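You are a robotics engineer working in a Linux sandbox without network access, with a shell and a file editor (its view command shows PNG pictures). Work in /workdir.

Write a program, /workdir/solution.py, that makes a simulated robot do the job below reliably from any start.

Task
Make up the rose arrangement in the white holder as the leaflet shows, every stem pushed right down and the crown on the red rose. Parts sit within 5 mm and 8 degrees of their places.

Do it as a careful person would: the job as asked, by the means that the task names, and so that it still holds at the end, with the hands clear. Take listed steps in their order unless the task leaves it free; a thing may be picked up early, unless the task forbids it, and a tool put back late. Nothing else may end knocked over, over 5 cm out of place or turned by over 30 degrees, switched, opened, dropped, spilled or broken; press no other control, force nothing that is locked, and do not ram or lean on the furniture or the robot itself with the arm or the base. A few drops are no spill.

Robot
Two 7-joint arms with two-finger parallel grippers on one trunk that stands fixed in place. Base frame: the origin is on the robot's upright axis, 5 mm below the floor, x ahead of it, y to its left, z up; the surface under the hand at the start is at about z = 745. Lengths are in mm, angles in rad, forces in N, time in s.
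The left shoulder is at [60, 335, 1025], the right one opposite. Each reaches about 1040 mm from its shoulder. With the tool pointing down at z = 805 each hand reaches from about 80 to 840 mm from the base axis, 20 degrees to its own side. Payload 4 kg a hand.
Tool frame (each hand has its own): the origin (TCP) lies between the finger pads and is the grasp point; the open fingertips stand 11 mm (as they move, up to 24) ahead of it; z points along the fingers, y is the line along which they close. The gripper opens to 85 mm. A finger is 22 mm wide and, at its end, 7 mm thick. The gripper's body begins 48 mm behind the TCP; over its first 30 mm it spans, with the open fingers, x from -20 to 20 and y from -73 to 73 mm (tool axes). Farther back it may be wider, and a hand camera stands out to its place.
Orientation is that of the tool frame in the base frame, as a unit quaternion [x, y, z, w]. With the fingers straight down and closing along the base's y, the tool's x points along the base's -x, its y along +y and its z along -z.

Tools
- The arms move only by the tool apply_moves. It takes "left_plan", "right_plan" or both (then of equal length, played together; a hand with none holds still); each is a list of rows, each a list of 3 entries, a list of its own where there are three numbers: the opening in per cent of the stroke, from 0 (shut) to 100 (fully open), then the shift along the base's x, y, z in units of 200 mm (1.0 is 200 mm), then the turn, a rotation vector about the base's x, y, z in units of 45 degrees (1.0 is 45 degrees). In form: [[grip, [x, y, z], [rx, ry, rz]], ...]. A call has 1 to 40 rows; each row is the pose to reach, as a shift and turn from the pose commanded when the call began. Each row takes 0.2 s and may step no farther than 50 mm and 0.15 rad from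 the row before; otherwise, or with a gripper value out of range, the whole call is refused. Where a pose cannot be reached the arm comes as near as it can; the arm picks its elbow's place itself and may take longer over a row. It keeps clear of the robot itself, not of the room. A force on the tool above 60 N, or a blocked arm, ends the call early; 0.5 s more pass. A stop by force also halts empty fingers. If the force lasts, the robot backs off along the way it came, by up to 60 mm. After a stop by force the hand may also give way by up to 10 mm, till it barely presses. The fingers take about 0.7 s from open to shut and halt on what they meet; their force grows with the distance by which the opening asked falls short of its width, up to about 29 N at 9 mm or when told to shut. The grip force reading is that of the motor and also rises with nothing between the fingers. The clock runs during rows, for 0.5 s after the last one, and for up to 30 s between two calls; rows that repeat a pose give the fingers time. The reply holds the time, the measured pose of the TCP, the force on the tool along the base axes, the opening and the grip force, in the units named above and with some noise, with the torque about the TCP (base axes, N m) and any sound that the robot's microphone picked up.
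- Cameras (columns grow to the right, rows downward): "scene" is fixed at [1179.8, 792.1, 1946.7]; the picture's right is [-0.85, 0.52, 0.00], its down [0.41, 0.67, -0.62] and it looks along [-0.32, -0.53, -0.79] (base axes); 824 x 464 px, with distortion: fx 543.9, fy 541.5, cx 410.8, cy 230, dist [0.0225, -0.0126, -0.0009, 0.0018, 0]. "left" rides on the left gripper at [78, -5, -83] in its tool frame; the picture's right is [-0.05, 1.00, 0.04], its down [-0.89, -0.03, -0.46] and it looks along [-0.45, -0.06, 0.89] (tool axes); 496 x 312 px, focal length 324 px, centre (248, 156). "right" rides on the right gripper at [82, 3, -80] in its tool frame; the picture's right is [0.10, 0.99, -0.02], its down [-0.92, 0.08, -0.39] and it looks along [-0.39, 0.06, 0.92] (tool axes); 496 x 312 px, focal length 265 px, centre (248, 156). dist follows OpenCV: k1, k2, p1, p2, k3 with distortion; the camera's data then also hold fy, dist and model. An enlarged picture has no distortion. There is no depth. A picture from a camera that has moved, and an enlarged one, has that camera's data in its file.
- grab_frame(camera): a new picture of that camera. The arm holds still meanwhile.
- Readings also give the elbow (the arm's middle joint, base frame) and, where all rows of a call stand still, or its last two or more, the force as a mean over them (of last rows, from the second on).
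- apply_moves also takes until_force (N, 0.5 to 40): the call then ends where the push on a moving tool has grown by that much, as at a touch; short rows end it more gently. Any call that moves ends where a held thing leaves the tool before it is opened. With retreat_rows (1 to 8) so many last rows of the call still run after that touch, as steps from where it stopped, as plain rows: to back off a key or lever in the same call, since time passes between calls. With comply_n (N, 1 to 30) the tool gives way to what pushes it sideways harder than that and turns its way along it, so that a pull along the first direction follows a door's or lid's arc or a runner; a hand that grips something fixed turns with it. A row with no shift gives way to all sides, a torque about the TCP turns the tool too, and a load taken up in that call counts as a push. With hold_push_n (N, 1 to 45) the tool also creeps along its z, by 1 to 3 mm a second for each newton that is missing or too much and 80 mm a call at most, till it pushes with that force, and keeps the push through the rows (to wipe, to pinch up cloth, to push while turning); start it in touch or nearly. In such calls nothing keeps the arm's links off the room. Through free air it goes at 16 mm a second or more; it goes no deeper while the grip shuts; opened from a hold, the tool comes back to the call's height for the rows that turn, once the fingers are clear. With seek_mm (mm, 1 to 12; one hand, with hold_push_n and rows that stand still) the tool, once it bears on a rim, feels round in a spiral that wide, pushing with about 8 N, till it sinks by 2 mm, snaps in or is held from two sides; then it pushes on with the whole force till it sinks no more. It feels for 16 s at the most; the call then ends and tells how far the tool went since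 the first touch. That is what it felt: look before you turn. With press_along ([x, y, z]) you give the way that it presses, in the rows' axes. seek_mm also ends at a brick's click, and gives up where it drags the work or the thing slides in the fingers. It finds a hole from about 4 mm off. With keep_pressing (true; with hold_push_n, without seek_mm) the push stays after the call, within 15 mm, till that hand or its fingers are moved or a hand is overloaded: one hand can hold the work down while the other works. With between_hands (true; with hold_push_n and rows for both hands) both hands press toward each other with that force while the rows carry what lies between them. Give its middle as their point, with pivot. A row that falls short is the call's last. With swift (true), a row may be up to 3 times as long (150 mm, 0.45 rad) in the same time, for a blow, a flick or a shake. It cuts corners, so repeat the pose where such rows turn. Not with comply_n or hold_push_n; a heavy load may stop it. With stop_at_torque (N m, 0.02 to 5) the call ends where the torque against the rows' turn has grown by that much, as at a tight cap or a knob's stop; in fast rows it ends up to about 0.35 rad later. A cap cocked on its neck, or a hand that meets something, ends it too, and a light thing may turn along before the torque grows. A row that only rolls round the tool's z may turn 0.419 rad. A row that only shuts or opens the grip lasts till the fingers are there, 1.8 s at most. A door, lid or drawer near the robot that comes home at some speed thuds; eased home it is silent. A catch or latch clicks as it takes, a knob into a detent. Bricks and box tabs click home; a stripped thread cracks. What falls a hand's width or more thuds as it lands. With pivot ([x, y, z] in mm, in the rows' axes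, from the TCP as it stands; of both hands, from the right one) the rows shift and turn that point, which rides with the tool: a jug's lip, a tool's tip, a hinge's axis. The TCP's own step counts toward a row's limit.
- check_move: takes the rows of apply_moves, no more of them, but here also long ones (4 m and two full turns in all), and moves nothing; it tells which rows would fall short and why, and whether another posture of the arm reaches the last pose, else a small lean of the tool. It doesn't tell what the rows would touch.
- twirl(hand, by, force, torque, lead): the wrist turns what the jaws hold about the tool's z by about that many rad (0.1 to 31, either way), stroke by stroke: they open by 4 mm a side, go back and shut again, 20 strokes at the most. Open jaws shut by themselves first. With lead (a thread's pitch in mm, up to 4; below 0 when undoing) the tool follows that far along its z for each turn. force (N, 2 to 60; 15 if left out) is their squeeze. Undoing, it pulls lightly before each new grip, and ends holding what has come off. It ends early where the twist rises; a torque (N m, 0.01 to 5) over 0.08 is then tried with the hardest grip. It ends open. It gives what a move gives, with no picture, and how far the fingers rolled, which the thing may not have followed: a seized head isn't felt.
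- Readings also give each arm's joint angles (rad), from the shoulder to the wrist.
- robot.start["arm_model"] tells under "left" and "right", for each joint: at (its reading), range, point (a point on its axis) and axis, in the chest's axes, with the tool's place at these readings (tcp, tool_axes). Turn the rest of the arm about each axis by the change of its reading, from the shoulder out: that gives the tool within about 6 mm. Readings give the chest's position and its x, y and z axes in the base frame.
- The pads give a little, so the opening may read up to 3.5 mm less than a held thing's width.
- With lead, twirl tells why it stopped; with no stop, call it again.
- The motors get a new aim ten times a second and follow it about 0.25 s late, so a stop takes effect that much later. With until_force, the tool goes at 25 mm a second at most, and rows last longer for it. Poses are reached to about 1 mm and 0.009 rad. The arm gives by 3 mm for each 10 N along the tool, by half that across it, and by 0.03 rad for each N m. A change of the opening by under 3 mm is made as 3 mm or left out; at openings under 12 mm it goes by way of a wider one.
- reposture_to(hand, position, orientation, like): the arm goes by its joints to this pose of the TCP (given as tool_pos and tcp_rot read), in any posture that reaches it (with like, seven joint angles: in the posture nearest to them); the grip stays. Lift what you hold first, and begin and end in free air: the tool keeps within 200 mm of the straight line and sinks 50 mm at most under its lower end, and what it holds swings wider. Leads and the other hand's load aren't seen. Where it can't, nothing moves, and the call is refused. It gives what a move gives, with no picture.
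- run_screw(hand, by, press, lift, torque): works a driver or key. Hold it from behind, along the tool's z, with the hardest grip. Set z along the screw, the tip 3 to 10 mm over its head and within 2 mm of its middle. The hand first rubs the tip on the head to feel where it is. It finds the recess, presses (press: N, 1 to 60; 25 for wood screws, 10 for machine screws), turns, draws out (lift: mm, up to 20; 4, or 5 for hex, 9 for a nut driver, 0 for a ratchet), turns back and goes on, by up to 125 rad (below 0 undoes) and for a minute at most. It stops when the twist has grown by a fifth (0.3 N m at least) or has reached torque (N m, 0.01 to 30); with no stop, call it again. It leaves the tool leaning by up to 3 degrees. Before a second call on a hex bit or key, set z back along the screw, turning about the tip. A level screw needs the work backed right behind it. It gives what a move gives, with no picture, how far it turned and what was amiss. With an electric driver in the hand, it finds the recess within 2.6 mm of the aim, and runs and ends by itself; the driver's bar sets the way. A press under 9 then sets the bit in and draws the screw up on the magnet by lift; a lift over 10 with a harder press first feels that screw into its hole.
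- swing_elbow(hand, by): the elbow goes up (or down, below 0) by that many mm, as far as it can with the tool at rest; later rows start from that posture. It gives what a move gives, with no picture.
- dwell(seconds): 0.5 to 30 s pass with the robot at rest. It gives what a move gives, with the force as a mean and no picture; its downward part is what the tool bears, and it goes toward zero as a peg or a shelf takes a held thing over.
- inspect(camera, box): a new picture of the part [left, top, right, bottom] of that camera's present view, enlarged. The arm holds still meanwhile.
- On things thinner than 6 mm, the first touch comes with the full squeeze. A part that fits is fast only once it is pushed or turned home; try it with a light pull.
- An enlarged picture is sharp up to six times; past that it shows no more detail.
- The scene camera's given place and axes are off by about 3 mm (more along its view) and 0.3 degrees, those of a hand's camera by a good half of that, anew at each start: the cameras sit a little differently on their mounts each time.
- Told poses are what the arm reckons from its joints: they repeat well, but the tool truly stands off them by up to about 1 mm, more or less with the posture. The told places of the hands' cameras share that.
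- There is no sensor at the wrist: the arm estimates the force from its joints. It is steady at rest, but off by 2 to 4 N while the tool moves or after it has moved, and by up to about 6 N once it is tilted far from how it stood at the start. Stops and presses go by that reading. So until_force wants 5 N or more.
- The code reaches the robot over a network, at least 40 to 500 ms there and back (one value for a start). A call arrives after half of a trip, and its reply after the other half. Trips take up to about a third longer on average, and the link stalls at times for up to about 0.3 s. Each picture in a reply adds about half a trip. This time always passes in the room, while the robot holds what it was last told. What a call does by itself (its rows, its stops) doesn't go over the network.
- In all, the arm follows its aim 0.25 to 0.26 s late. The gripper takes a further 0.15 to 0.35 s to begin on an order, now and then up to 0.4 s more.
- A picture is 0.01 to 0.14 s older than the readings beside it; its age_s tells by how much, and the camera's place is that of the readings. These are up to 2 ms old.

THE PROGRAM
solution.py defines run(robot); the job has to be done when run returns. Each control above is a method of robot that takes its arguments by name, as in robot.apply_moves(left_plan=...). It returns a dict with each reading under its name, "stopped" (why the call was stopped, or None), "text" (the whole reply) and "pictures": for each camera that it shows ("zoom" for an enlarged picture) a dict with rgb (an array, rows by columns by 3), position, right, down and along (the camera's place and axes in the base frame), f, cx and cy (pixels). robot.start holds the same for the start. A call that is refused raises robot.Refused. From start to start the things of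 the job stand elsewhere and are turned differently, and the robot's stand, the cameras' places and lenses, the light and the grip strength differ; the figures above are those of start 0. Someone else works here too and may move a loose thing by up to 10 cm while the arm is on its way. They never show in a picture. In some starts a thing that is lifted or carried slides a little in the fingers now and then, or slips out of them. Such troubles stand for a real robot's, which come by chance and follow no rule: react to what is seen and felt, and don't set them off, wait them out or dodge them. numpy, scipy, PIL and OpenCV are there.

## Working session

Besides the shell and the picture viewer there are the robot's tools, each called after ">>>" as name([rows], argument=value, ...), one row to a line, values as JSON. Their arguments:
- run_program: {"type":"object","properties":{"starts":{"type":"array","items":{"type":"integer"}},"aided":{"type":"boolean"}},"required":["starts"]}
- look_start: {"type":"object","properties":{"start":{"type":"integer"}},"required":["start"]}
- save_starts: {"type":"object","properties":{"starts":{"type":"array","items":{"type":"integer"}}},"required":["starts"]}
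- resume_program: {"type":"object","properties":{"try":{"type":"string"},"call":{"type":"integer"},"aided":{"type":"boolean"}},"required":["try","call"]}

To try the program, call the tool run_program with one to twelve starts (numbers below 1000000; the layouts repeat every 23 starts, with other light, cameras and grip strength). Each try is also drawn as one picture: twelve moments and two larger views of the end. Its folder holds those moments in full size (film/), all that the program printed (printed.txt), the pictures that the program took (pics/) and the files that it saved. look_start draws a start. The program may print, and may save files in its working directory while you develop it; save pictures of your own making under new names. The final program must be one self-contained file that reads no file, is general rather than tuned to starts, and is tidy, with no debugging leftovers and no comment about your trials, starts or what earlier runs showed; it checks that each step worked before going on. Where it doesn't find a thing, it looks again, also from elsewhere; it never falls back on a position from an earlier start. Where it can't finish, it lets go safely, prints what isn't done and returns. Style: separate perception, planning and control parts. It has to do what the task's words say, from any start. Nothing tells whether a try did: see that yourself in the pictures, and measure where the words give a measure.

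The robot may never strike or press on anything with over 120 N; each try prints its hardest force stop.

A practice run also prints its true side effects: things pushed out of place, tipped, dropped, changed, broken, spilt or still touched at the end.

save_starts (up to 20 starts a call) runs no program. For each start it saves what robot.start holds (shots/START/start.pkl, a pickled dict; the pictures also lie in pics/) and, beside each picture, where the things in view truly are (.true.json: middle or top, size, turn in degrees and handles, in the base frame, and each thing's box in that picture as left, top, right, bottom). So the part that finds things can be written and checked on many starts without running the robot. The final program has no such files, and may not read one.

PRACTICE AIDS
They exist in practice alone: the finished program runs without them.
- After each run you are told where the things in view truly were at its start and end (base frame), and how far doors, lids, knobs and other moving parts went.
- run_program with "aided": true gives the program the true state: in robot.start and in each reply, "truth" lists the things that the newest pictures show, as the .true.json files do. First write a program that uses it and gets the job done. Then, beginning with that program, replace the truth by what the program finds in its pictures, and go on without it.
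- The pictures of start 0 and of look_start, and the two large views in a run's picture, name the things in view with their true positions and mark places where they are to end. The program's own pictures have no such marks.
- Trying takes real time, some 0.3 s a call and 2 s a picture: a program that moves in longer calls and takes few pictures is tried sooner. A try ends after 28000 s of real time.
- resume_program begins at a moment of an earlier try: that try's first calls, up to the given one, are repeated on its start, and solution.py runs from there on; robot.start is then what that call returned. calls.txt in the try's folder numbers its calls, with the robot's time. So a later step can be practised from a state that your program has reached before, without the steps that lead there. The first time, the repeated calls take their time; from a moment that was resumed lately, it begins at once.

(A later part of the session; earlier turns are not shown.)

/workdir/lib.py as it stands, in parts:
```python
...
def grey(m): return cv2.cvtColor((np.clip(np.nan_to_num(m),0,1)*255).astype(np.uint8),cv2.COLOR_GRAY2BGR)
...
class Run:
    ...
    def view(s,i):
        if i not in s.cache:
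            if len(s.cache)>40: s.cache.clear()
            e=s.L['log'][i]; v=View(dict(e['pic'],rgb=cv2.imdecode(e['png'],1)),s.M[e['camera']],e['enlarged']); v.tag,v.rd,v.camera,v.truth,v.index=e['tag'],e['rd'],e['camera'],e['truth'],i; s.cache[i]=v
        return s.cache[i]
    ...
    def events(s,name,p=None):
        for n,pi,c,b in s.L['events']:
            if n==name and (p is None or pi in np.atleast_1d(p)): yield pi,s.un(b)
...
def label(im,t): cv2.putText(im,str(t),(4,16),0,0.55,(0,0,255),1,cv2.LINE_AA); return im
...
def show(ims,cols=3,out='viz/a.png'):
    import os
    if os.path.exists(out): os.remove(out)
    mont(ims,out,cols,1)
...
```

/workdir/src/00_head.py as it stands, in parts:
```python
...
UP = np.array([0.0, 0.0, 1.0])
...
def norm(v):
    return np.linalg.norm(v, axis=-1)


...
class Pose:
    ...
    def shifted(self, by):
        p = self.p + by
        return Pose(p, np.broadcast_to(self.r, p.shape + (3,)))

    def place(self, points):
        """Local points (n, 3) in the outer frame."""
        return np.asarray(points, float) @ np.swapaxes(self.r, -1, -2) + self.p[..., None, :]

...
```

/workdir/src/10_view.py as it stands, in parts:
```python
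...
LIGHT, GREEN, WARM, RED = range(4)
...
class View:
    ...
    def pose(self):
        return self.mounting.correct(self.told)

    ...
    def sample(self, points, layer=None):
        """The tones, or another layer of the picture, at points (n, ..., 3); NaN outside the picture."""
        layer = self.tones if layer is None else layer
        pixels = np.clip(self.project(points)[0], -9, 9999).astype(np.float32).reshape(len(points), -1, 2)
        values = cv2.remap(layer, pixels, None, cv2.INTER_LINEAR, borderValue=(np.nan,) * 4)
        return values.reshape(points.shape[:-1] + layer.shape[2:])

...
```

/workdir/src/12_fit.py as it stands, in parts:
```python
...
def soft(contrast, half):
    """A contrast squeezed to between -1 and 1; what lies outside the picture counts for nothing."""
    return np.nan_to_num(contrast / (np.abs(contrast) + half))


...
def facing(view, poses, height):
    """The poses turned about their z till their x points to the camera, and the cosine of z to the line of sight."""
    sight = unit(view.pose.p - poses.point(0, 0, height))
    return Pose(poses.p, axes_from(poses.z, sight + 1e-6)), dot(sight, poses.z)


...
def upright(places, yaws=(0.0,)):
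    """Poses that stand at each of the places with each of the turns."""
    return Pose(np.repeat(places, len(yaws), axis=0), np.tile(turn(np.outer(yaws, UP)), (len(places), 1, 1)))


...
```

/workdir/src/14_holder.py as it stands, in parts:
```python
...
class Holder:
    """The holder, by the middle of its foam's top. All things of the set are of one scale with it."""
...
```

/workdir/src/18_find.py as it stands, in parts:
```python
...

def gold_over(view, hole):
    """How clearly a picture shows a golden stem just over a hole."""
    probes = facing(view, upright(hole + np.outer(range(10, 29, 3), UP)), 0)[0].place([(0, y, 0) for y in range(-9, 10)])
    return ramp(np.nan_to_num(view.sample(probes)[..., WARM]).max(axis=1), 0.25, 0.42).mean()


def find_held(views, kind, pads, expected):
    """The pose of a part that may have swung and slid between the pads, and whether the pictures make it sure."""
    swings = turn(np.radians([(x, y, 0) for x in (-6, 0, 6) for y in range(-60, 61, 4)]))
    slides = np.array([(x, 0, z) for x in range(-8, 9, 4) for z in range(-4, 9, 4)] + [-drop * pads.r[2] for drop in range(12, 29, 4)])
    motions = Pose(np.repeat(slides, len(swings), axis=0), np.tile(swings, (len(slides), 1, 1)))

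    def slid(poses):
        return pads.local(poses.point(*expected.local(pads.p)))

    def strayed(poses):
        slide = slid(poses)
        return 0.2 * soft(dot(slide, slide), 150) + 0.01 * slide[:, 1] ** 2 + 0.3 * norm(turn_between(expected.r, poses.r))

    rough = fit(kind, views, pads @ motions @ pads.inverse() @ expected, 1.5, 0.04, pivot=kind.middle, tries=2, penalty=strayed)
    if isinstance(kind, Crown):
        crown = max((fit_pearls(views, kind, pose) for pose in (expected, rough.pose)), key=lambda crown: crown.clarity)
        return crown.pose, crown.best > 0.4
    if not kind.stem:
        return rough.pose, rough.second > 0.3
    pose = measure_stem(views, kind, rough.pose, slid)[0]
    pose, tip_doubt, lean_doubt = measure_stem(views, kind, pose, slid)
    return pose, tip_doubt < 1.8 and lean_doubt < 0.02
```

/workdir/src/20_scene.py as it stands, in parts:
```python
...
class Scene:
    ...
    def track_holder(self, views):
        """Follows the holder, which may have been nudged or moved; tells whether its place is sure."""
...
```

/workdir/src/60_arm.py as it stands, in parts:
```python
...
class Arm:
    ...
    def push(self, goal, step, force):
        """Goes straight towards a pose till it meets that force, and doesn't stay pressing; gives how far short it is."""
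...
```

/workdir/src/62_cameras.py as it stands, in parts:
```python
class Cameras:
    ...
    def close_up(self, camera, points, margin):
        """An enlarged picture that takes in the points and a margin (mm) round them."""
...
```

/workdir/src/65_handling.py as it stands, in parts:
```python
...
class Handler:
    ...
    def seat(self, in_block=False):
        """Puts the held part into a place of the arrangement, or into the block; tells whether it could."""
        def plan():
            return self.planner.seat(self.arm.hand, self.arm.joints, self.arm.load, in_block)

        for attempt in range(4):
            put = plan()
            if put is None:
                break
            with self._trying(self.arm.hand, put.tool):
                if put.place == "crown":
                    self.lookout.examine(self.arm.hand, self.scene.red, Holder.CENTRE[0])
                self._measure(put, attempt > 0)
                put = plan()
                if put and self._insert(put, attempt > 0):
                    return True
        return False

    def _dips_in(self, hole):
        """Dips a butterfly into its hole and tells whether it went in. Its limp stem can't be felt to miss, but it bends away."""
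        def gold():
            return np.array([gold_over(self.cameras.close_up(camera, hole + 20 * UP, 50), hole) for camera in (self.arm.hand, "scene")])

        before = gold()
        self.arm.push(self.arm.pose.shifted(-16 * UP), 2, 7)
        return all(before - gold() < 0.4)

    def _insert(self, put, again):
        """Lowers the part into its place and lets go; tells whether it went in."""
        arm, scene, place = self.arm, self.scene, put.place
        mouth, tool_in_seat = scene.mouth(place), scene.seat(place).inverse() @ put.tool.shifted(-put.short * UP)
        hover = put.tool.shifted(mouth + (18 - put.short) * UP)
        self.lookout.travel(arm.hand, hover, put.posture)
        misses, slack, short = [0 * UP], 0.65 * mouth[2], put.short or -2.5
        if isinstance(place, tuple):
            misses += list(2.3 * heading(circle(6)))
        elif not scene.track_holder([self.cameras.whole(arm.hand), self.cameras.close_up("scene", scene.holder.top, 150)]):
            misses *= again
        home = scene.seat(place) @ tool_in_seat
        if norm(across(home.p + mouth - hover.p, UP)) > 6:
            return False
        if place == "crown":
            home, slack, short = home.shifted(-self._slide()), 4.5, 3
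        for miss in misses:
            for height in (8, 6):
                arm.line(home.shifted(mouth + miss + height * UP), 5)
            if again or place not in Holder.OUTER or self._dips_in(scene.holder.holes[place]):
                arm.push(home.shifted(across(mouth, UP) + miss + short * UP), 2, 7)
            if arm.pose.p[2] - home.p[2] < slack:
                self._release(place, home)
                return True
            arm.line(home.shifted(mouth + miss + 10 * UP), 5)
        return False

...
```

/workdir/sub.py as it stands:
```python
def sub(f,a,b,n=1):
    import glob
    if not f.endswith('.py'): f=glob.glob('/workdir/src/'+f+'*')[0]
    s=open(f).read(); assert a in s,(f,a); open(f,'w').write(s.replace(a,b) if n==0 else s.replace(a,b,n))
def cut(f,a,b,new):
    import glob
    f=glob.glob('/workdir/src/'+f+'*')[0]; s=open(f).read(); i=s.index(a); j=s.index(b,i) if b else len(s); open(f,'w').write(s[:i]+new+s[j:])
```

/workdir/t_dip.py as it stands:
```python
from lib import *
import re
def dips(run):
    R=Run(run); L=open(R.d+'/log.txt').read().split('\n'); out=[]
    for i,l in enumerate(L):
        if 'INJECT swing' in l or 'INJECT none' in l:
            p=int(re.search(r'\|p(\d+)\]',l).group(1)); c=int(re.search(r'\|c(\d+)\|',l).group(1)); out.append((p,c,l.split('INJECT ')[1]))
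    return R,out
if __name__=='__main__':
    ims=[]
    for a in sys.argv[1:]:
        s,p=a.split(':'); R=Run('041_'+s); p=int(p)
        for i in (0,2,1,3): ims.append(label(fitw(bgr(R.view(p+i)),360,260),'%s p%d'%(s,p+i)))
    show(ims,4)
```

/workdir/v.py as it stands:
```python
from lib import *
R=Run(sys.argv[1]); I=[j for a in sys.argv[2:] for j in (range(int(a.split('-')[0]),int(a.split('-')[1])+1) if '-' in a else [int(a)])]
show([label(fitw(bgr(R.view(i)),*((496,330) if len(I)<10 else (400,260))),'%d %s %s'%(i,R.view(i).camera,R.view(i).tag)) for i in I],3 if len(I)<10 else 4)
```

View /workdir/viz/a.png

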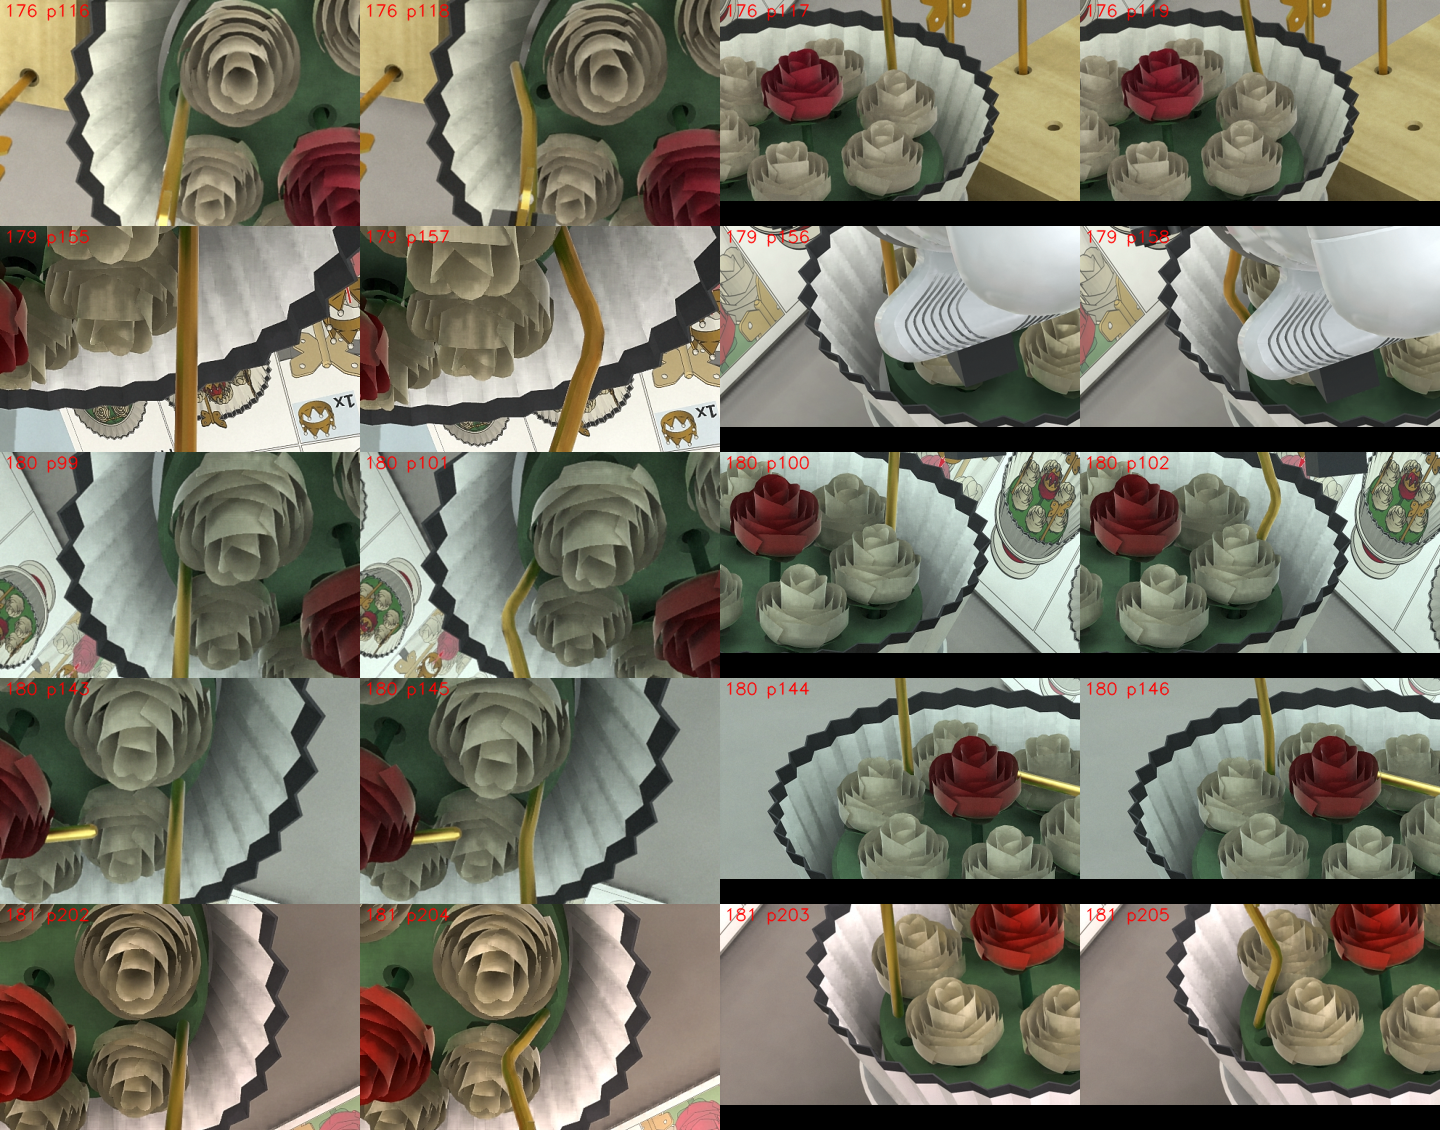

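```bash
cd /workdir && cat > t_dip2.py <<'EOF'
from t_dip import *
import glob
np.set_printoptions(precision=2,suppress=True,linewidth=200)
def scores(view,hole):
    heights=np.arange(4,72,3.0)
    knots=np.mgrid[-20:21:1,-20:21:1,-8:9:1].reshape(3,-1).T
    sides=np.arange(-26,26.1,0.5)
    W=view.sample(facing(view,upright(hole+np.outer(heights,UP)),0)[0].place(np.outer(sides,[0,1,0])))[...,WARM]
    r=soft(np.minimum(np.roll(W,2,1)-np.roll(W,9,1),np.roll(W,-2,1)-np.roll(W,-9,1)),0.15).clip(0)
    def sc(Y): return r[np.arange(len(heights)),np.round((Y+26)*2).astype(int)].mean(axis=1)
    best=0
    for h0 in (25,35,45):
        B=np.array([np.interp(heights,[0,h0,72],e) for e in np.eye(3)]); best=max(best,sc(knots@B).max())
    K=np.mgrid[-4:4.1:0.5,-6:6.1:0.5].reshape(2,-1).T; B=np.array([np.interp(heights,[0,72],e) for e in np.eye(2)])
    return sc(K@B).max(),best,r
ims=[]
for d in sorted(glob.glob('runs/041_*')):
    R,D=dips(d)
    for p,c,what in D:
        s,V=[e for q,e in R.events('track_holder') if q<=p][-1]; s.track_holder(V)
        v=R.view(p); tcp=np.array(v.rd[v.camera+'_tool_pos']); pl=min(Holder.OUTER,key=lambda k:norm(s.holder.holes[k,:2]-tcp[:2])); h=s.holder.holes[pl]
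        S=[scores(R.view(p+i),h) for i in (0,2,1,3)]
        print(d[-3:],p,'%-11s'%what,'hand',np.array(S[0][:2]),np.array(S[1][:2]),'scene',np.array(S[2][:2]),np.array(S[3][:2]),' gain %.2f %.2f'%(S[1][1]-S[1][0],S[3][1]-S[3][0]))
        ims.append(label(np.hstack([cv2.resize(grey(S[k][2][::-1]),(170,190),interpolation=cv2.INTER_NEAREST) for k in(1,3)]),'%s %d %s'%(d[-3:],p,what)))
show(ims,4)
EOF
python3 t_dip2.py | head -30
```

```text
176 116 swing 3.6   hand [0.79 0.8 ] [0.59 0.83] scene [0.5  0.51] [0.42 0.54]  gain 0.24 0.12
176 149 none        hand [0.73 0.73] [0.81 0.81] scene [0.54 0.55] [0.54 0.56]  gain -0.00 0.02
176 160 swing 4.5   hand [0.82 0.81] [0.08 0.79] scene [0.27 0.73] [0.15 0.71]  gain 0.71 0.56
177 110 swing 3.4   hand [0.85 0.85] [0.86 0.86] scene [0.69 0.73] [0.69 0.73]  gain 0.00 0.04
177 130 none        hand [0.83 0.84] [0.83 0.83] scene [0.86 0.86] [0.87 0.87]  gain 0.00 0.00
178 129 swing 3.4   hand [0.79 0.8 ] [0.53 0.61] scene [0.69 0.72] [0.51 0.81]  gain 0.08 0.30
178 158 none        hand [0.67 0.68] [0.7  0.72] scene [0.6  0.61] [0.61 0.62]  gain 0.02 0.01
179 101 swing -2.6  hand [0.63 0.63] [0.73 0.75] scene [0.6  0.65] [0.61 0.65]  gain 0.02 0.03
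179 112 none        hand [0.7 0.7] [0.74 0.75] scene [0.8 0.8] [0.84 0.84]  gain 0.01 -0.00
179 155 swing -3.8  hand [0.56 0.56] [0.15 0.65] scene [0.29 0.32] [0.07 0.53]  gain 0.51 0.46
180 99 swing -4.2  hand [0.59 0.6 ] [0.26 0.64] scene [0.49 0.51] [0.31 0.55]  gain 0.38 0.24
180 132 none        hand [0.68 0.69] [0.7  0.71] scene [0.52 0.6 ] [0.52 0.6 ]  gain 0.00 0.08
180 143 swing -4.9  hand [0.6 0.6] [0.6  0.63] scene [0.34 0.63] [0.17 0.64]  gain 0.04 0.47
181 111 swing 2.7   hand [0.76 0.76] [0.78 0.78] scene [0.59 0.67] [0.65 0.7 ]  gain 0.00 0.04
181 155 none        hand [0.85 0.85] [0.85 0.85] scene [0.82 0.82] [0.84 0.84]  gain -0.00 -0.00
181 202 swing -4.4  hand [0.57 0.57] [0.24 0.65] scene [0.68 0.68] [0.32 0.75]  gain 0.42 0.43
183 102 swing -3.2  hand [0.63 0.64] [0.17 0.76] scene [0.66 0.69] [0.09 0.74]  gain 0.59 0.66
183 135 none        hand [0.63 0.65] [0.68 0.68] scene [0.54 0.57] [0.56 0.57]  gain 0.00 0.01
183 146 swing 3.2   hand [0.72 0.72] [0.7  0.71] scene [0.56 0.57] [0.57 0.57]  gain 0.01 0.00
```

View /workdir/viz/a.png

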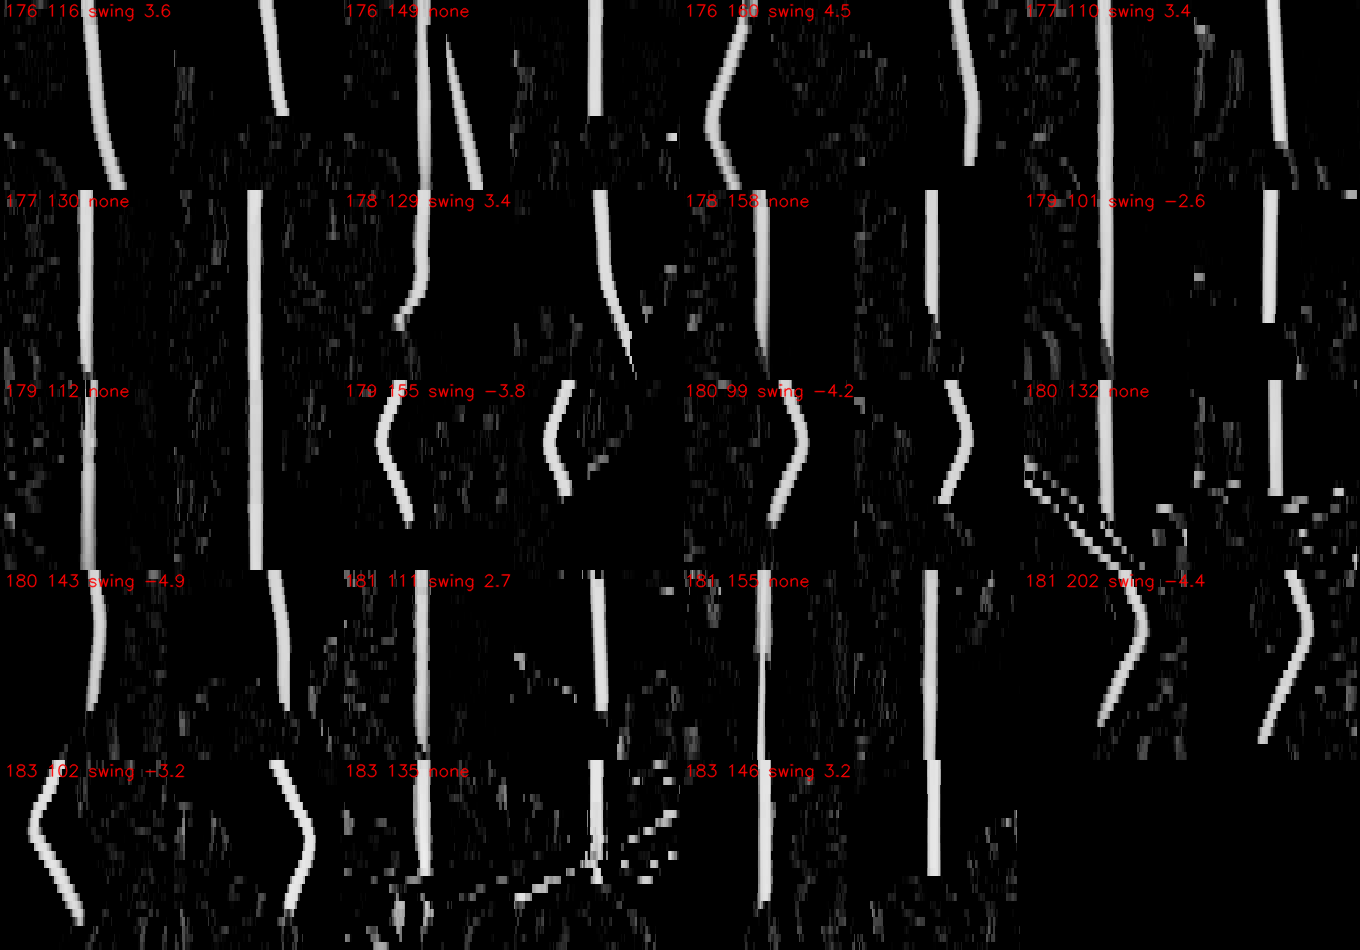

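```bash
cd /workdir && cat > e1.py <<'EOF'
from sub import sub,cut
cut('18','def gold_over','def find_held','''def bend_over(view, hole):
    """How much better a picture shows a golden stem to be bent or to pass a hole by than to rise straight from it."""
    heights, sides = np.arange(4, 72, 3), np.arange(-26, 26.1, 0.5)
    warm = view.sample(facing(view, upright(hole + np.outer(heights, UP)), 0)[0].place(np.outer(sides, [0, 1, 0])))[..., WARM]
    ridge = soft(np.minimum(*(np.roll(warm, 2 * side, 1) - np.roll(warm, 9 * side, 1) for side in (-1, 1))), 0.15).clip(0)

    def best(knots, reaches):
        shapes = np.array(list(product(*(range(-reach, reach + 1) for reach in reaches))))
        lines = shapes @ [np.interp(heights, knots, weights) for weights in np.eye(len(knots))]
        return ridge[range(len(heights)), np.searchsorted(sides, lines - 0.25)].mean(axis=1).max()

    return max(best([0, kink, 72], [20, 20, 8]) for kink in (25, 35, 45)) - best([0, 72], [4, 6])


''')
cut('65','    def _dips_in','    def _insert','''    def _dips_in(self, hole):
        """Dips a butterfly into its hole and tells whether it went in. Its limp stem can't be felt to miss, but is seen to bend."""
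        self.arm.push(self.arm.pose.shifted(-16 * UP), 2, 7)
        return sum(bend_over(self.cameras.close_up(camera, [hole, hole + 72 * UP], 30), hole) for camera in (self.arm.hand, "scene")) < 0.17

''')
sub('65','def _insert(self, put, again):','def _insert(self, put, attempt):')
sub('65','misses *= again','misses *= attempt > 0')
sub('65','if again or place not in','if attempt > 1 or place not in')
sub('65','self._insert(put, attempt > 0)','self._insert(put, attempt)')
EOF
python3 e1.py && cat > t_dip3.py <<'EOF'
from t_dip import *
import glob
for d in sorted(glob.glob('runs/041_*')):
    R,D=dips(d)
    for p,c,what in D:
        s,V=[e for q,e in R.events('track_holder') if q<=p][-1]; s.track_holder(V)
        v=R.view(p); tcp=np.array(v.rd[v.camera+'_tool_pos']); pl=min(Holder.OUTER,key=lambda k:norm(s.holder.holes[k,:2]-tcp[:2])); h=s.holder.holes[pl]
        t=time.time(); print(d[-3:],what,'%.2f'%sum(bend_over(R.view(p+i),h) for i in(2,3)),end=' | ')
print(time.time()-t)
EOF
python3 t_dip3.py | head -5; python3 v.py 041_182 80 88 89 92 96 99 100 101 111 | head
```

```text
176 swing 3.6 0.40 | 176 none 0.02 | 176 swing 4.5 1.27 | 177 swing 3.4 0.05 | 177 none 0.00 | 178 swing 3.4 0.38 | 178 none 0.04 | 179 swing -2.6 0.05 | 179 none 0.01 | 179 swing -3.8 0.97 | 180 swing -4.2 0.63 | 180 none 0.08 | 180 swing -4.9 0.50 | 181 swing 2.7 0.05 | 181 none 0.00 | 181 swing -4.4 0.85 | 183 swing -3.2 1.25 | 183 none 0.05 | 183 swing 3.2 0.04 | 0.12373161315917969
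```

View /workdir/viz/a.png

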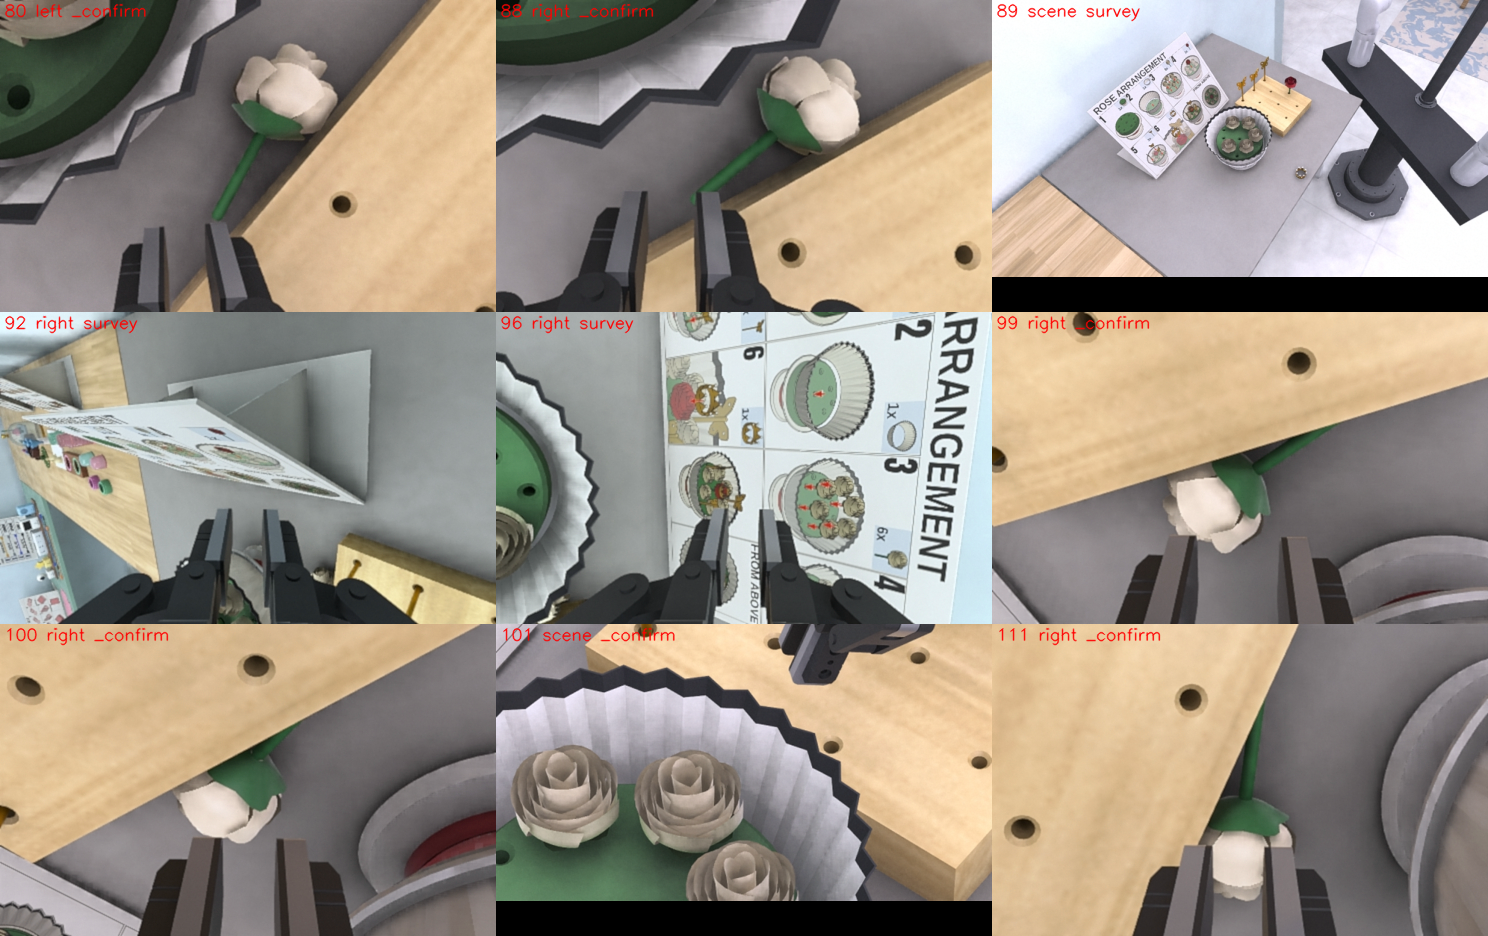

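```bash
cd /workdir && cat src/48_grasps.py; cat src/46_viewpoints.py
```

```text
# ---------------------------------------------------------------- Planning: grasps and transfers

APPROACH = 60.0  # how far a hand comes in along its fingers
DETOUR = 12.0  # the cost of laying a part down to take it again
DROP = 0.6  # how far over its seat a part is let go if pressing it would rock the tall stems
STROKES = 10.0, 2.4  # how far off the middle the crown goes in turn: to tip the red rose right over, and back against its bud


class Grip:
    """A way to take a kind of part, as tool poses in the part's frame that lean by various angles about the closing line.

    The fingertips go a depth past the point, and feel their way on from there if the part may lie flat on something.
    """

    def __init__(self, point, closing, along, depth, width, play, leans, best, turns, seats=True, cost=0.0, feel=0.0):
        leans = np.radians(leans)
        axes = axes_from(along, np.cross(closing, along)) @ turn(np.outer(-leans, [0, 1, 0]))
        self.holds = Pose(point - (fingertip_reach(width) - depth) * axes[..., 2], axes)
        self.costs = cost + 1.5 * np.abs(leans - np.radians(best))
        self.width, self.opening, self.seats, self.feel = width, width + 2 * play, seats, feel
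        self.release = width + min(2 * play, 6 if width > 20 else 12)
        self.spins = upright(np.zeros((1, 3)), circle(turns))


def grips(kind):
    """A positive lean tips the part's lower end towards the hand's camera. Some grips serve only to move a part."""
    x, y = np.eye(3)[:2]
    if isinstance(kind, Frill):
        down, normal = turn(kind.slope * y) @ -UP, turn(kind.slope * y) @ x
        return [Grip(kind.radius * x + kind.middle * UP + low * down, side * normal, down, 22 - low, 4, 12, leans, 0, 36, cost=low / 3)
                for low, leans in ((0, range(-30, 31, 15)), (6, [-75, -60, -45, 45, 60, 75])) for side in (1, -1)]
    if isinstance(kind, Crown):
        return [Grip(0.65 * kind.length * UP, y, -UP, 8, 2 * kind.radius, play, range(-30, 31, 10), 0, 24, cost=cost)
                for play, cost in ((8, 0), (4, 1.5))]
    if isinstance(kind, Butterfly):
        return [Grip(kind.middle * UP, y, -UP, 12, kind.thickness, 9, range(-50, 51, 10), 10, 2),
                Grip((kind.length - 16) * UP, y, -UP, 12, kind.thickness, 9, [-75, -62, 62, 75], 10, 2)] + [
            Grip(height * UP, x, -UP, -6, kind.thickness, 7, [lean - 12, lean, lean + 12], lean, 2, False, cost + (lean < 0), 10)
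            for height, cost in ((kind.stem - 19, 0), (kind.stem - 35, 2), (20, 6)) for lean in (72, -72)]
    head = partial(Grip, kind.middle * UP, y, -UP, 11, kind.thickness)
    square = [head(6.5, range(-65, 76, 10), 18, 36), head(3.5, range(-65, 76, 10), 18, 36, cost=1.5),
              head(5, [*range(-125, -70, 15), *range(80, 126, 15)], 90, 36, False)]
    pinches = [Grip(height * UP, y, -UP, 6, 2 * STEM_RADIUS, play, range(75, 286, 15), 120, 36, False, cost)
               for height, play, cost in ((kind.stem - 18, 8, 1), (kind.stem - 15, 3.5, 3), (12, 3.5, 4))]
    skewed = [Grip(kind.middle * UP, skew @ y, skew @ -UP, 11, kind.thickness, 5, range(-120, 121, 15), 60, 36, False, 4)
              for skew in turn(np.outer([0.5, -0.5, 0.8, -0.8], x))]
    return square + pinches + skewed


def part_balls(kind):
    """A part as balls in its own frame."""
    if isinstance(kind, Frill):
        rings = [(kind.foot + 1, 5, 5, 40), ((kind.foot + kind.radius) / 2, kind.middle / 2, 5, 30), (kind.radius, kind.middle, 5, 40)]
    elif isinstance(kind, Crown):
        rings = [(kind.radius - 7, 5, 5, 10), (kind.radius - 5, kind.length - 5, 5, 10)]
    else:
        rings = [(0, height, STEM_RADIUS, 1) for height in np.linspace(STEM_RADIUS, kind.stem, 8)]
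        if isinstance(kind, Rose):
            rings += [(kind.radius - 12, kind.middle, 12, 8), (0, kind.length - 11, 11, 1)]
        else:
            rings += [(kind.radius - 4, kind.length - 4, 4, 2), (kind.radius - 9, kind.stem + 4, 4, 2)]
    return np.array([(*(out * heading(angle) + height * UP), size) for out, height, size, count in rings for angle in circle(count)])


class Reach:
    """The best tool poses of an arm for each hold: those in reach, with room for the hand on its way in and out."""

    def __init__(self, kinematics, tools, opening, rise, solids, floor, extra=0.0, least=1.2):
        self.tools, self.postures = tools, np.zeros(tools.p.shape[:-1] + (7,))
        self.cost = np.where(tools.z[..., 2] < -0.1, extra, np.inf)
        alive = np.isfinite(self.cost)
        if alive.any():
            options, cost = kinematics.postures(tools[alive])
            for shift in (-APPROACH * tools.z[alive], rise):
                nearby, awkward = kinematics.postures(tools[alive].shifted(shift))
                cost = np.where(np.abs(nearby - options).max(axis=-1) < 1.2, np.maximum(cost, awkward), np.inf)
            self.postures[alive] = options[np.arange(len(cost)), cost.argmin(axis=1)]
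            self.cost[alive] += cost.min(axis=1)
        gaps, balls, back = np.full(self.cost.shape, 6.0), hand_balls(opening), -APPROACH * tools.z
        for shift in (0, back / 4, back / 2, back, rise / 4, rise / 2, rise):
            alive = np.isfinite(self.cost) & (gaps > least)
            gaps[alive] = np.minimum(gaps[alive], clearance(tools.shifted(shift)[alive], balls, solids, floor, 6))
        self.cost += np.where(gaps > least, 6 * ramp(gaps, 6, -1) ** 2, np.inf)
        alive = np.isfinite(self.cost)
        if alive.any():
            self.cost[alive] += np.where(kinematics.forearm_gap(self.postures[alive], solids, floor) > 10, 0, np.inf)


def spun(parts, spins, holds):
    """Tool poses (hold, part and spin) for each hold on each of the parts in each of its like turns."""
    return joined([parts[:, None] @ spins])[None] @ holds[:, None]


def way_out(thing, scene):
    """The shift that lifts a part off its place: straight up unless something overhangs it."""
    if thing.stands:
        return 55 * UP
    ways = np.vstack([UP] + [unit(heading(circle(12)) * lean + UP) for lean in (0.4, 1, 2.5)])
    path = thing.pose.shifted(ways[:, None] * np.linspace(18, 70, 6)[:, None])
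    gaps = clearance(path, part_balls(thing.kind), scene.solids(thing), -np.inf, 4).min(axis=1)
    return 60 * ways[np.argmax(gaps + 2 * ways[:, 2])]


def crown_shifts(lean, tool):
    """Where to take the crown, round the bud, for it to come to rest near the middle.

    In its loose hole the rose rests firmly only when it leans from wall to wall. The crown's play makes up for half of that lean.
    """
    way = unit(across(tool.x, UP))
    return np.outer(STROKES, way if way @ lean > 0 else -way)


@dataclass
class Pick:
    cost: float
    hand: str
    thing: Thing
    grip: Grip
    tool: Pose
    posture: np.ndarray
    rise: np.ndarray
    direct: bool


def least_costly(picks):
    return min((pick for pick in picks if np.isfinite(pick.cost)), key=lambda pick: pick.cost + 6 * pick.thing.stands, default=None)


@dataclass
class Load:
    """A part in a hand; hold is the tool's pose in the part's frame."""

    kind: object
    grip: Grip
    hold: Pose

    def balls(self):
        balls = part_balls(self.kind)
        return np.column_stack([self.hold.local(balls[:, :3]), balls[:, 3]])


@dataclass
class Put:
    tool: Pose
    posture: np.ndarray
    place: object = None
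    short: float = 0.0


class Planner:
    """Chooses which hand takes which part how, and where it puts it."""

    def __init__(self, scene, kinematics):
        self.scene, self.kinematics = scene, kinematics
        self.failed = {hand: [] for hand in HANDS}

    def _distrust(self, hand, tools):
        """A cost on tool poses like those that have gone wrong."""
        return sum(1.5 * (norm(tools.p - bad.p) < 15) * ramp(dot(tools.x, bad.x) + dot(tools.z, bad.z), 1.6, 2) for bad in self.failed[hand])

    def _seatings(self, hand, kind, grip, holds, in_block=False, least=2.0):
        """Ways to seat a part, which may be let go short of home once its stem is well in; and their (place, short)."""
        scene, spins = self.scene, grip.spins
        shorts = [DROP * (kind in scene.tall)] + [12, 24] * bool(kind.stem)
        choices = [(place, short) for place in scene.open_places(kind) for short in shorts]
        if in_block:
            choices, spins = [(place, 0) for place in scene.block_places()], upright(np.zeros((1, 3)), circle(12))
        seats = joined([scene.seat(place).shifted(short * UP) for place, short in choices])
        choices = [choice for choice in choices for _ in spins.p]
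        tools = spun(seats, spins, holds)
        extra = np.array([(short > DROP) + short / 20 for _, short in choices]) + self._distrust(hand, tools)
        return Reach(self.kinematics[hand], tools, grip.release, 80 * UP, scene.obstacles(), scene.table, extra, least), choices

    def _takings(self, hand, thing, grip, rise):
        tools = spun(thing.pose[None], grip.spins, grip.holds)
        extra = grip.costs[:, None] + self._distrust(hand, tools) + 2 * np.abs(tools.y[..., 2]) * bool(thing.kind.stem)
        return Reach(self.kinematics[hand], tools, grip.opening, rise, self.scene.obstacles(thing), self.scene.table, extra)

    def pick(self, things, hand_costs):
        """The best grasp on one of the things that lets it be seated; failing that, one that lets it be laid down anew."""
        kind, picks = things[0].kind, []
        rises = [way_out(thing, self.scene) for thing in things]
        for grip in grips(kind):
            if any(pick.cost < grip.costs.min() + (1.5 if grip.seats else DETOUR) for pick in picks):
                break
            for hand, hand_cost in hand_costs.items():
                takings = [self._takings(hand, thing, grip, rise) for thing, rise in zip(things, rises)]
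                useful = np.any([np.isfinite(taking.cost).any(axis=1) for taking in takings], axis=0)
                onward = np.full(len(useful), np.inf)
                if grip.seats and useful.any() and self.scene.open_places(kind):
                    onward[useful] = self._seatings(hand, kind, grip, grip.holds[useful])[0].cost.min(axis=1)
                for thing, rise, taking in zip(things, rises, takings):
                    aside = DETOUR * (1 + thing.stands) + 3 * (1 + taking.tools.z[..., 2])
                    cost = taking.cost + np.minimum(onward[:, None], aside) + hand_cost
                    best = np.unravel_index(cost.argmin(), cost.shape)
                    picks.append(Pick(cost[best], hand, thing, grip, taking.tools[best], taking.postures[best], rise,
                                      np.isfinite(onward[best[0]])))
        return least_costly(picks)

    def shove(self, things, hand_costs):
        """A stroke of the fingertips that pushes one of the things out of a tight spot; the pick's rise is the stroke."""
        for height in (-5, 7):
            pick = least_costly(self._shove(thing, way, run_up, height, hand, hand_costs[hand])
                                for thing, way, run_up, hand in product(things, heading(circle(24)), (16, 40, 65), HANDS))
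            if pick:
                return pick

    def _shove(self, thing, way, run_up, height, hand, hand_cost):
        scene, grip = self.scene, Grip(np.zeros(3), [0, 1, 0], -UP, 0, 14, 0, [0], 0, 18)
        solids, part, fingers = scene.obstacles(thing), part_balls(thing.kind), hand_balls(grip.opening)
        strokes = np.outer(range(0, 141, 10), way)
        gaps = clearance(thing.pose.shifted(strokes), part, solids, -np.inf)
        strokes = strokes[np.minimum.accumulate(gaps) > min(0, gaps[0]) - 7]
        slants = turn(np.vstack([np.zeros(3)] + [slant * heading(circle(18)) for slant in (0.25, 0.5, 0.75, 1)]))
        tools = spun(Pose(0 * slants[:, 0], slants), grip.spins, grip.holds)[0].shifted(
            np.r_[thing.middle[:2], max(thing.middle[2] + height, scene.table + 3.5)] - (thing.kind.radius + run_up) * way)
        extra = 2 * np.abs(tools.y @ way) + 2 * tools.z[:, 2] + run_up / 25 + self._distrust(hand, tools) if len(strokes) > 3 else np.inf
        reach = Reach(self.kinematics[hand], tools, grip.opening, 0 * UP, solids + thing.solids(), scene.table, extra + hand_cost)
        some = cheapest(reach.cost, 150) if np.isfinite(reach.cost).any() else [0]
        path = tools[some].shifted((strokes + (run_up - 10) * way)[:, None])
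        clear = np.all([clearance(path.shifted(-back * path.z), fingers, solids, scene.table, 4) > 1.5 for back in (0, 25, 50)], axis=0)
        ends = thing.middle + strokes
        gain = np.minimum(scene.room(ends, thing), 90) + np.minimum(scene.over_table(ends) - 30, 0) - 0.2 * np.abs(norm(strokes) - 70)
        gain -= np.maximum(0, norm(ends - self.kinematics[hand].shoulder) - 850)
        cost = np.where(np.logical_and.accumulate(clear) & (norm(strokes) > 25)[:, None], reach.cost[some] - gain[:, None] / 10, np.inf)
        length, k = np.unravel_index(cost.argmin(), cost.shape)
        return Pick(cost.min(), hand, thing, grip, tools[some[k]], reach.postures[some[k]], strokes[length] + (run_up - 10) * way, False)

    def seat(self, hand, joints, load, in_block=False):
        """Where and how to seat a held part, in the arrangement or in the block."""
        if in_block and not self.scene.block_places():
            return None
        reach, choices = self._seatings(hand, load.kind, load.grip, load.hold[None], in_block, -1)
        cost = reach.cost[0] + 0.15 * norm(reach.postures[0] - joints)
        if np.isfinite(cost).any():
            best = self._best_rest(load.kind, reach.tools[0] @ load.hold.inverse(), np.arange(len(cost)), cost) if in_block else cost.argmin()
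            return Put(reach.tools[0, best], reach.postures[0, best], *choices[best])

    def poke(self, hand, joints, spot):
        """How to bring the shut fingertips down to a spot."""
        grip = Grip(np.zeros(3), heading(0), -UP, 0, 0, 0, range(-30, 31, 10), 0, 1)
        tools = upright(spot[None], circle(12))[None] @ grip.holds[:, None]
        reach = Reach(self.kinematics[hand], tools, 0, 0 * UP, self.scene.obstacles(), self.scene.table, grip.costs[:, None])
        cost = reach.cost + 0.3 * norm(reach.postures - joints) + self._distrust(hand, tools)
        best = np.unravel_index(cost.argmin(), cost.shape)
        return Put(tools[best], reach.postures[best]) if np.isfinite(cost[best]) else None

    def _rests(self, kind):
        """Poses in which a part can be left on free spots of the table, with their costs."""
        scene = self.scene
        spots = grid_around(scene.foot, 450, 45)
        room = scene.room(spots) - kind.radius
        cost = np.where(room > 25, 3 * ramp(room, 80, 25), np.inf) + np.maximum(0, 35 - scene.over_table(spots)) / 8
        chosen = cheapest(np.where(cost < 10, cost, np.inf), 24)
        rests = upright(spots[chosen], circle(12) if kind.stem else [0])
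        cost = np.repeat(cost[chosen], 12 if kind.stem else 1)
        if kind.stem:
            attitudes = product([-35, -17, 0, 15, 30, 47], [0]) if isinstance(kind, Rose) else product([-17, 0, 15], [0, 90])
            raised, rolled = np.radians(list(attitudes)).T
            axes, balls = turn(np.outer(np.pi / 2 + raised, [0, 1, 0])) @ turn(np.outer(rolled, UP)), part_balls(kind)
            sunk = np.max(balls[:, 3] - axes[:, 2] @ balls[:, :3].T, axis=1)
            rests = joined([rests[:, None] @ Pose(np.outer(sunk, UP) - kind.middle * across(axes[..., 2], UP), axes)])
            cost = (cost[:, None] + 6 * np.abs(raised)).ravel()
        return rests, np.where(clearance(rests, part_balls(kind), scene.solids(), -np.inf) > 12, cost, np.inf)

    def _best_rest(self, kind, rests, rest_of, cost):
        """Which of some ways to leave a part in one of the rests is best, counting the way from there to its seat."""
        onward = [(hand, grip, self._seatings(hand, kind, grip, grip.holds)[0].cost.min(axis=1, keepdims=True))
                  for hand in HANDS for grip in grips(kind)[:1 + isinstance(kind, Butterfly)]]
        order, best, lowest = cheapest(cost, len(cost)), None, np.inf
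        for k in order[np.sort(np.unique(rest_of[order], return_index=True)[1])][:120]:
            if cost[k] + 1 > lowest:
                break
            thing = Thing(kind, rests[rest_of[k]])
            total = cost[k] + min(DETOUR, *((self._takings(hand, thing, grip, 60 * UP).cost + rest).min() for hand, grip, rest in onward))
            if total < lowest:
                best, lowest = k, total
        return best

    def lay_down(self, hand, joints, load):
        """Where and how to put a held part on the table so that it can be taken again and seated."""
        kind, grip = load.kind, load.grip
        rests, extra = self._rests(kind)
        tools = spun(rests, grip.spins, load.hold[None])
        extra = np.repeat(extra, len(grip.spins.p)) + 3 * np.abs(tools.y[0, :, 2]) + self._distrust(hand, tools[0])
        usable = np.flatnonzero(np.isfinite(extra) & (tools.z[0, :, 2] < -0.3) & (np.abs(tools.y[0, :, 2]) < 0.45))
        if not len(usable):
            return None
        reach = Reach(self.kinematics[hand], tools[0, usable], grip.opening, 60 * UP, self.scene.obstacles(), self.scene.table - 2, extra[usable])
        cost, rest_of = reach.cost + 0.1 * norm(reach.postures - joints), usable // len(grip.spins.p)
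        best = self._best_rest(kind, rests, rest_of, cost)
        return None if best is None else Put(reach.tools[best], reach.postures[best])

    def station(self, hand, start, put, load, balls, mount, eye):
        """A pose and posture close to a put, where the hand's own camera and an eye see the held part against a plain ground."""
        scene, kinematics, kind = self.scene, self.kinematics[hand], load.kind
        ring = np.vstack([np.zeros(3)] + [radius * heading(circle(18)) for radius in (90, 140, 190)])
        home = (put.tool @ load.hold.inverse()).p
        middle = home + 40 * UP if isinstance(put.place, tuple) else scene.holder.top
        tips = np.vstack([middle + ring + height * UP for height in (50, 90, 130)])
        tools = put.tool.shifted(tips - home)
        options, cost = kinematics.postures(tools)
        cost = cost + 0.5 * norm(options - put.posture)
        postures, cost = options[np.arange(len(tips)), cost.argmin(axis=1)], cost.min(axis=1)
        cost += np.where(clearance(tools, balls, scene.obstacles(), scene.table) > 22, 0, np.inf)
        cost += 6 * ramp(scene.over_table(tips), 50, -40) + (norm(tools.p - put.tool.p) + 0.3 * norm(tools.p - start.p)) / 200
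        marks = tips + np.array([0, 0.4 * kind.length])[:, None, None] * UP
        if kind.tone != LIGHT:
            alike = solids_of(thing for thing in scene.fixtures + scene.loose if kind.tone == WARM or thing is not scene.block)
            for eyes, weight in (((tools @ mount).p, 3), (eye, 1)):
                cost += weight * np.mean(~backdrop_is_free(eyes, marks, scene.holder.solids()), axis=0)
                cost += weight * np.mean(~backdrop_is_free(eyes, marks, alike), axis=0) / 3
        for k in cheapest(cost, 40):
            cost[k] -= 1.5 * sight_is_free(eye, marks[:, k], kinematics.solids(postures[k], 5)).all()
        best = cost.argmin()
        return (tools[best], postures[best]) if np.isfinite(cost[best]) else (put.tool.shifted(130 * UP), put.posture)


# ---------------------------------------------------------------- Planning: where to look from

def backdrop_is_free(eyes, targets, solids):
    return sight_is_free(targets + 500 * unit(targets - eyes), targets, solids)


def eyes_around(target, distances, elevations):
    """Camera places on shells round a target."""
    azimuth, elevation, distance = np.meshgrid(circle(24), np.radians(elevations), distances)
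    ways = heading(azimuth) * np.cos(elevation)[..., None] + np.sin(elevation)[..., None] * UP
    return np.unique((target + distance[..., None] * ways).reshape(-1, 3).round(1), axis=0)


def viewpoints(kinematics, joints, mount, balls, target, eyes, eye_cost, solids, floor, roll=0.0):
    """Tool poses and postures that aim a hand's camera at the target from one of the eyes, best first."""
    eye_cost = np.where(norm(eyes - kinematics.shoulder) < 900, eye_cost, np.inf)
    usable = cheapest(eye_cost, 200)
    if not len(usable):
        return []
    rolls = turn(np.outer(circle(18), UP)) @ turn([-0.12, 0, 0])
    axes = axes_from(target - eyes[usable])[:, None] @ rolls
    tools = Pose(np.repeat(eyes[usable], len(rolls), axis=0), axes.reshape(-1, 3, 3)) @ mount.inverse()
    options, cost = kinematics.postures(tools)
    cost += 0.15 * norm(options - joints) + (1.0 if roll else 0.04) * (options[..., 6] - roll) ** 2
    order = cheapest(cost.min(axis=1) + np.repeat(eye_cost[usable], len(rolls)), 700)
    postures = options[order, cost[order].argmin(axis=1)]
    if len(order):
        clear = kinematics.gap(postures, balls, solids, floor) > 28
        order, postures = order[clear], postures[clear]
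    return [(tools[order[k]], postures[k]) for k in (0, 5, 20, 80, 200) if k < len(order)]


def side_views(target, eye, blockers, backdrop):
    """Eyes round an upright target and their costs, low where they see it well and a quarter turn from another eye."""
    eyes = eyes_around(target, [290, 370, 460], [20, 35, 50])
    cost = 4 * np.cos(bearing(eyes - target) - bearing(eye - target)) ** 2 + norm(eyes - target) / 200
    return eyes, cost + 8 * ~sight_is_free(eyes, target, blockers) + 2 * ~backdrop_is_free(eyes, target, backdrop)


def resting_poses(kinematics, work, eye):
    """Poses and postures out to an arm's own side, those first that are far from the work and don't hide it from an eye."""
    ways = heading(kinematics.side * np.linspace(0.6, 1.9, 6))
    poses = Pose(kinematics.shoulder + 380 * ways + 110 * UP, axes_from(-UP, ways))
    options, cost = kinematics.postures(poses)
    postures = options[np.arange(len(ways)), cost.argmin(axis=1)]
    arms = [kinematics.solids(posture, 15) for posture in postures]
    cost = [3 * np.mean(~sight_is_free(eye, work, arm)) + 3 * ramp(norm(across(work - place, UP)).min(), 450, 150) + 0.05 * k
            for k, (arm, place) in enumerate(zip(arms, poses.p))]
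    return [(poses[k], postures[k]) for k in np.argsort(cost)]


def next_view(scene, views, aimed, focus):
    """The spot of the table that most needs another look, eyes round it, and the cost of each of them."""
    solids = scene.holder.solids() + solids_of(thing for thing in scene.fixtures + scene.loose if not thing.kind.stem)
    spots = grid_around(scene.foot + 15 * UP, scene.EXTENT, 40)
    spots[distance_to(solids, spots) < 0] += 55 * UP
    spots = spots[distance_to(solids, spots) > 8]
    if scene.block:
        spots = np.vstack([spots] + [scene.block.pose.place(scene.block.kind.bottoms) + height * UP for height in (90, 130)])
    need = 0.03 + ramp(scene.over_table(spots), -190, -60) + (0 if focus is None else 4 * ramp(norm(across(spots - focus, UP)), 170, 70))
    sights = [np.zeros_like(spots)]
    for view in views:
        shown = view.shows(spots, 25) & (view.project(spots)[1] > 0.42)
        shown[shown] = sight_is_free(view.pose.p, spots[shown], solids)
        sights.append(shown[:, None] * unit(view.pose.p - spots))
        need[shown] *= 0.55
    for target in aimed:
        need[norm(spots - target) < 150] *= 0.75
    near = norm(spots[:, None] - spots) < 170
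    middle = np.argmax(near @ need)
    wanted = cheapest(-need * near[middle], 30)
    eyes = eyes_around(spots[middle], [400, 470], [48, 60, 72])
    alike = np.max([dot(unit(eyes[:, None] - spots[wanted]), sight[wanted]) for sight in sights], axis=0)
    gains = sight_is_free(eyes[:, None], spots[wanted], solids) * (0.3 + ramp(alike, 1, 0.8))
    return spots[middle], eyes, norm(across(eyes - spots[middle], UP)) / 300 - 4 * gains @ need[wanted] / need[wanted].sum()
```

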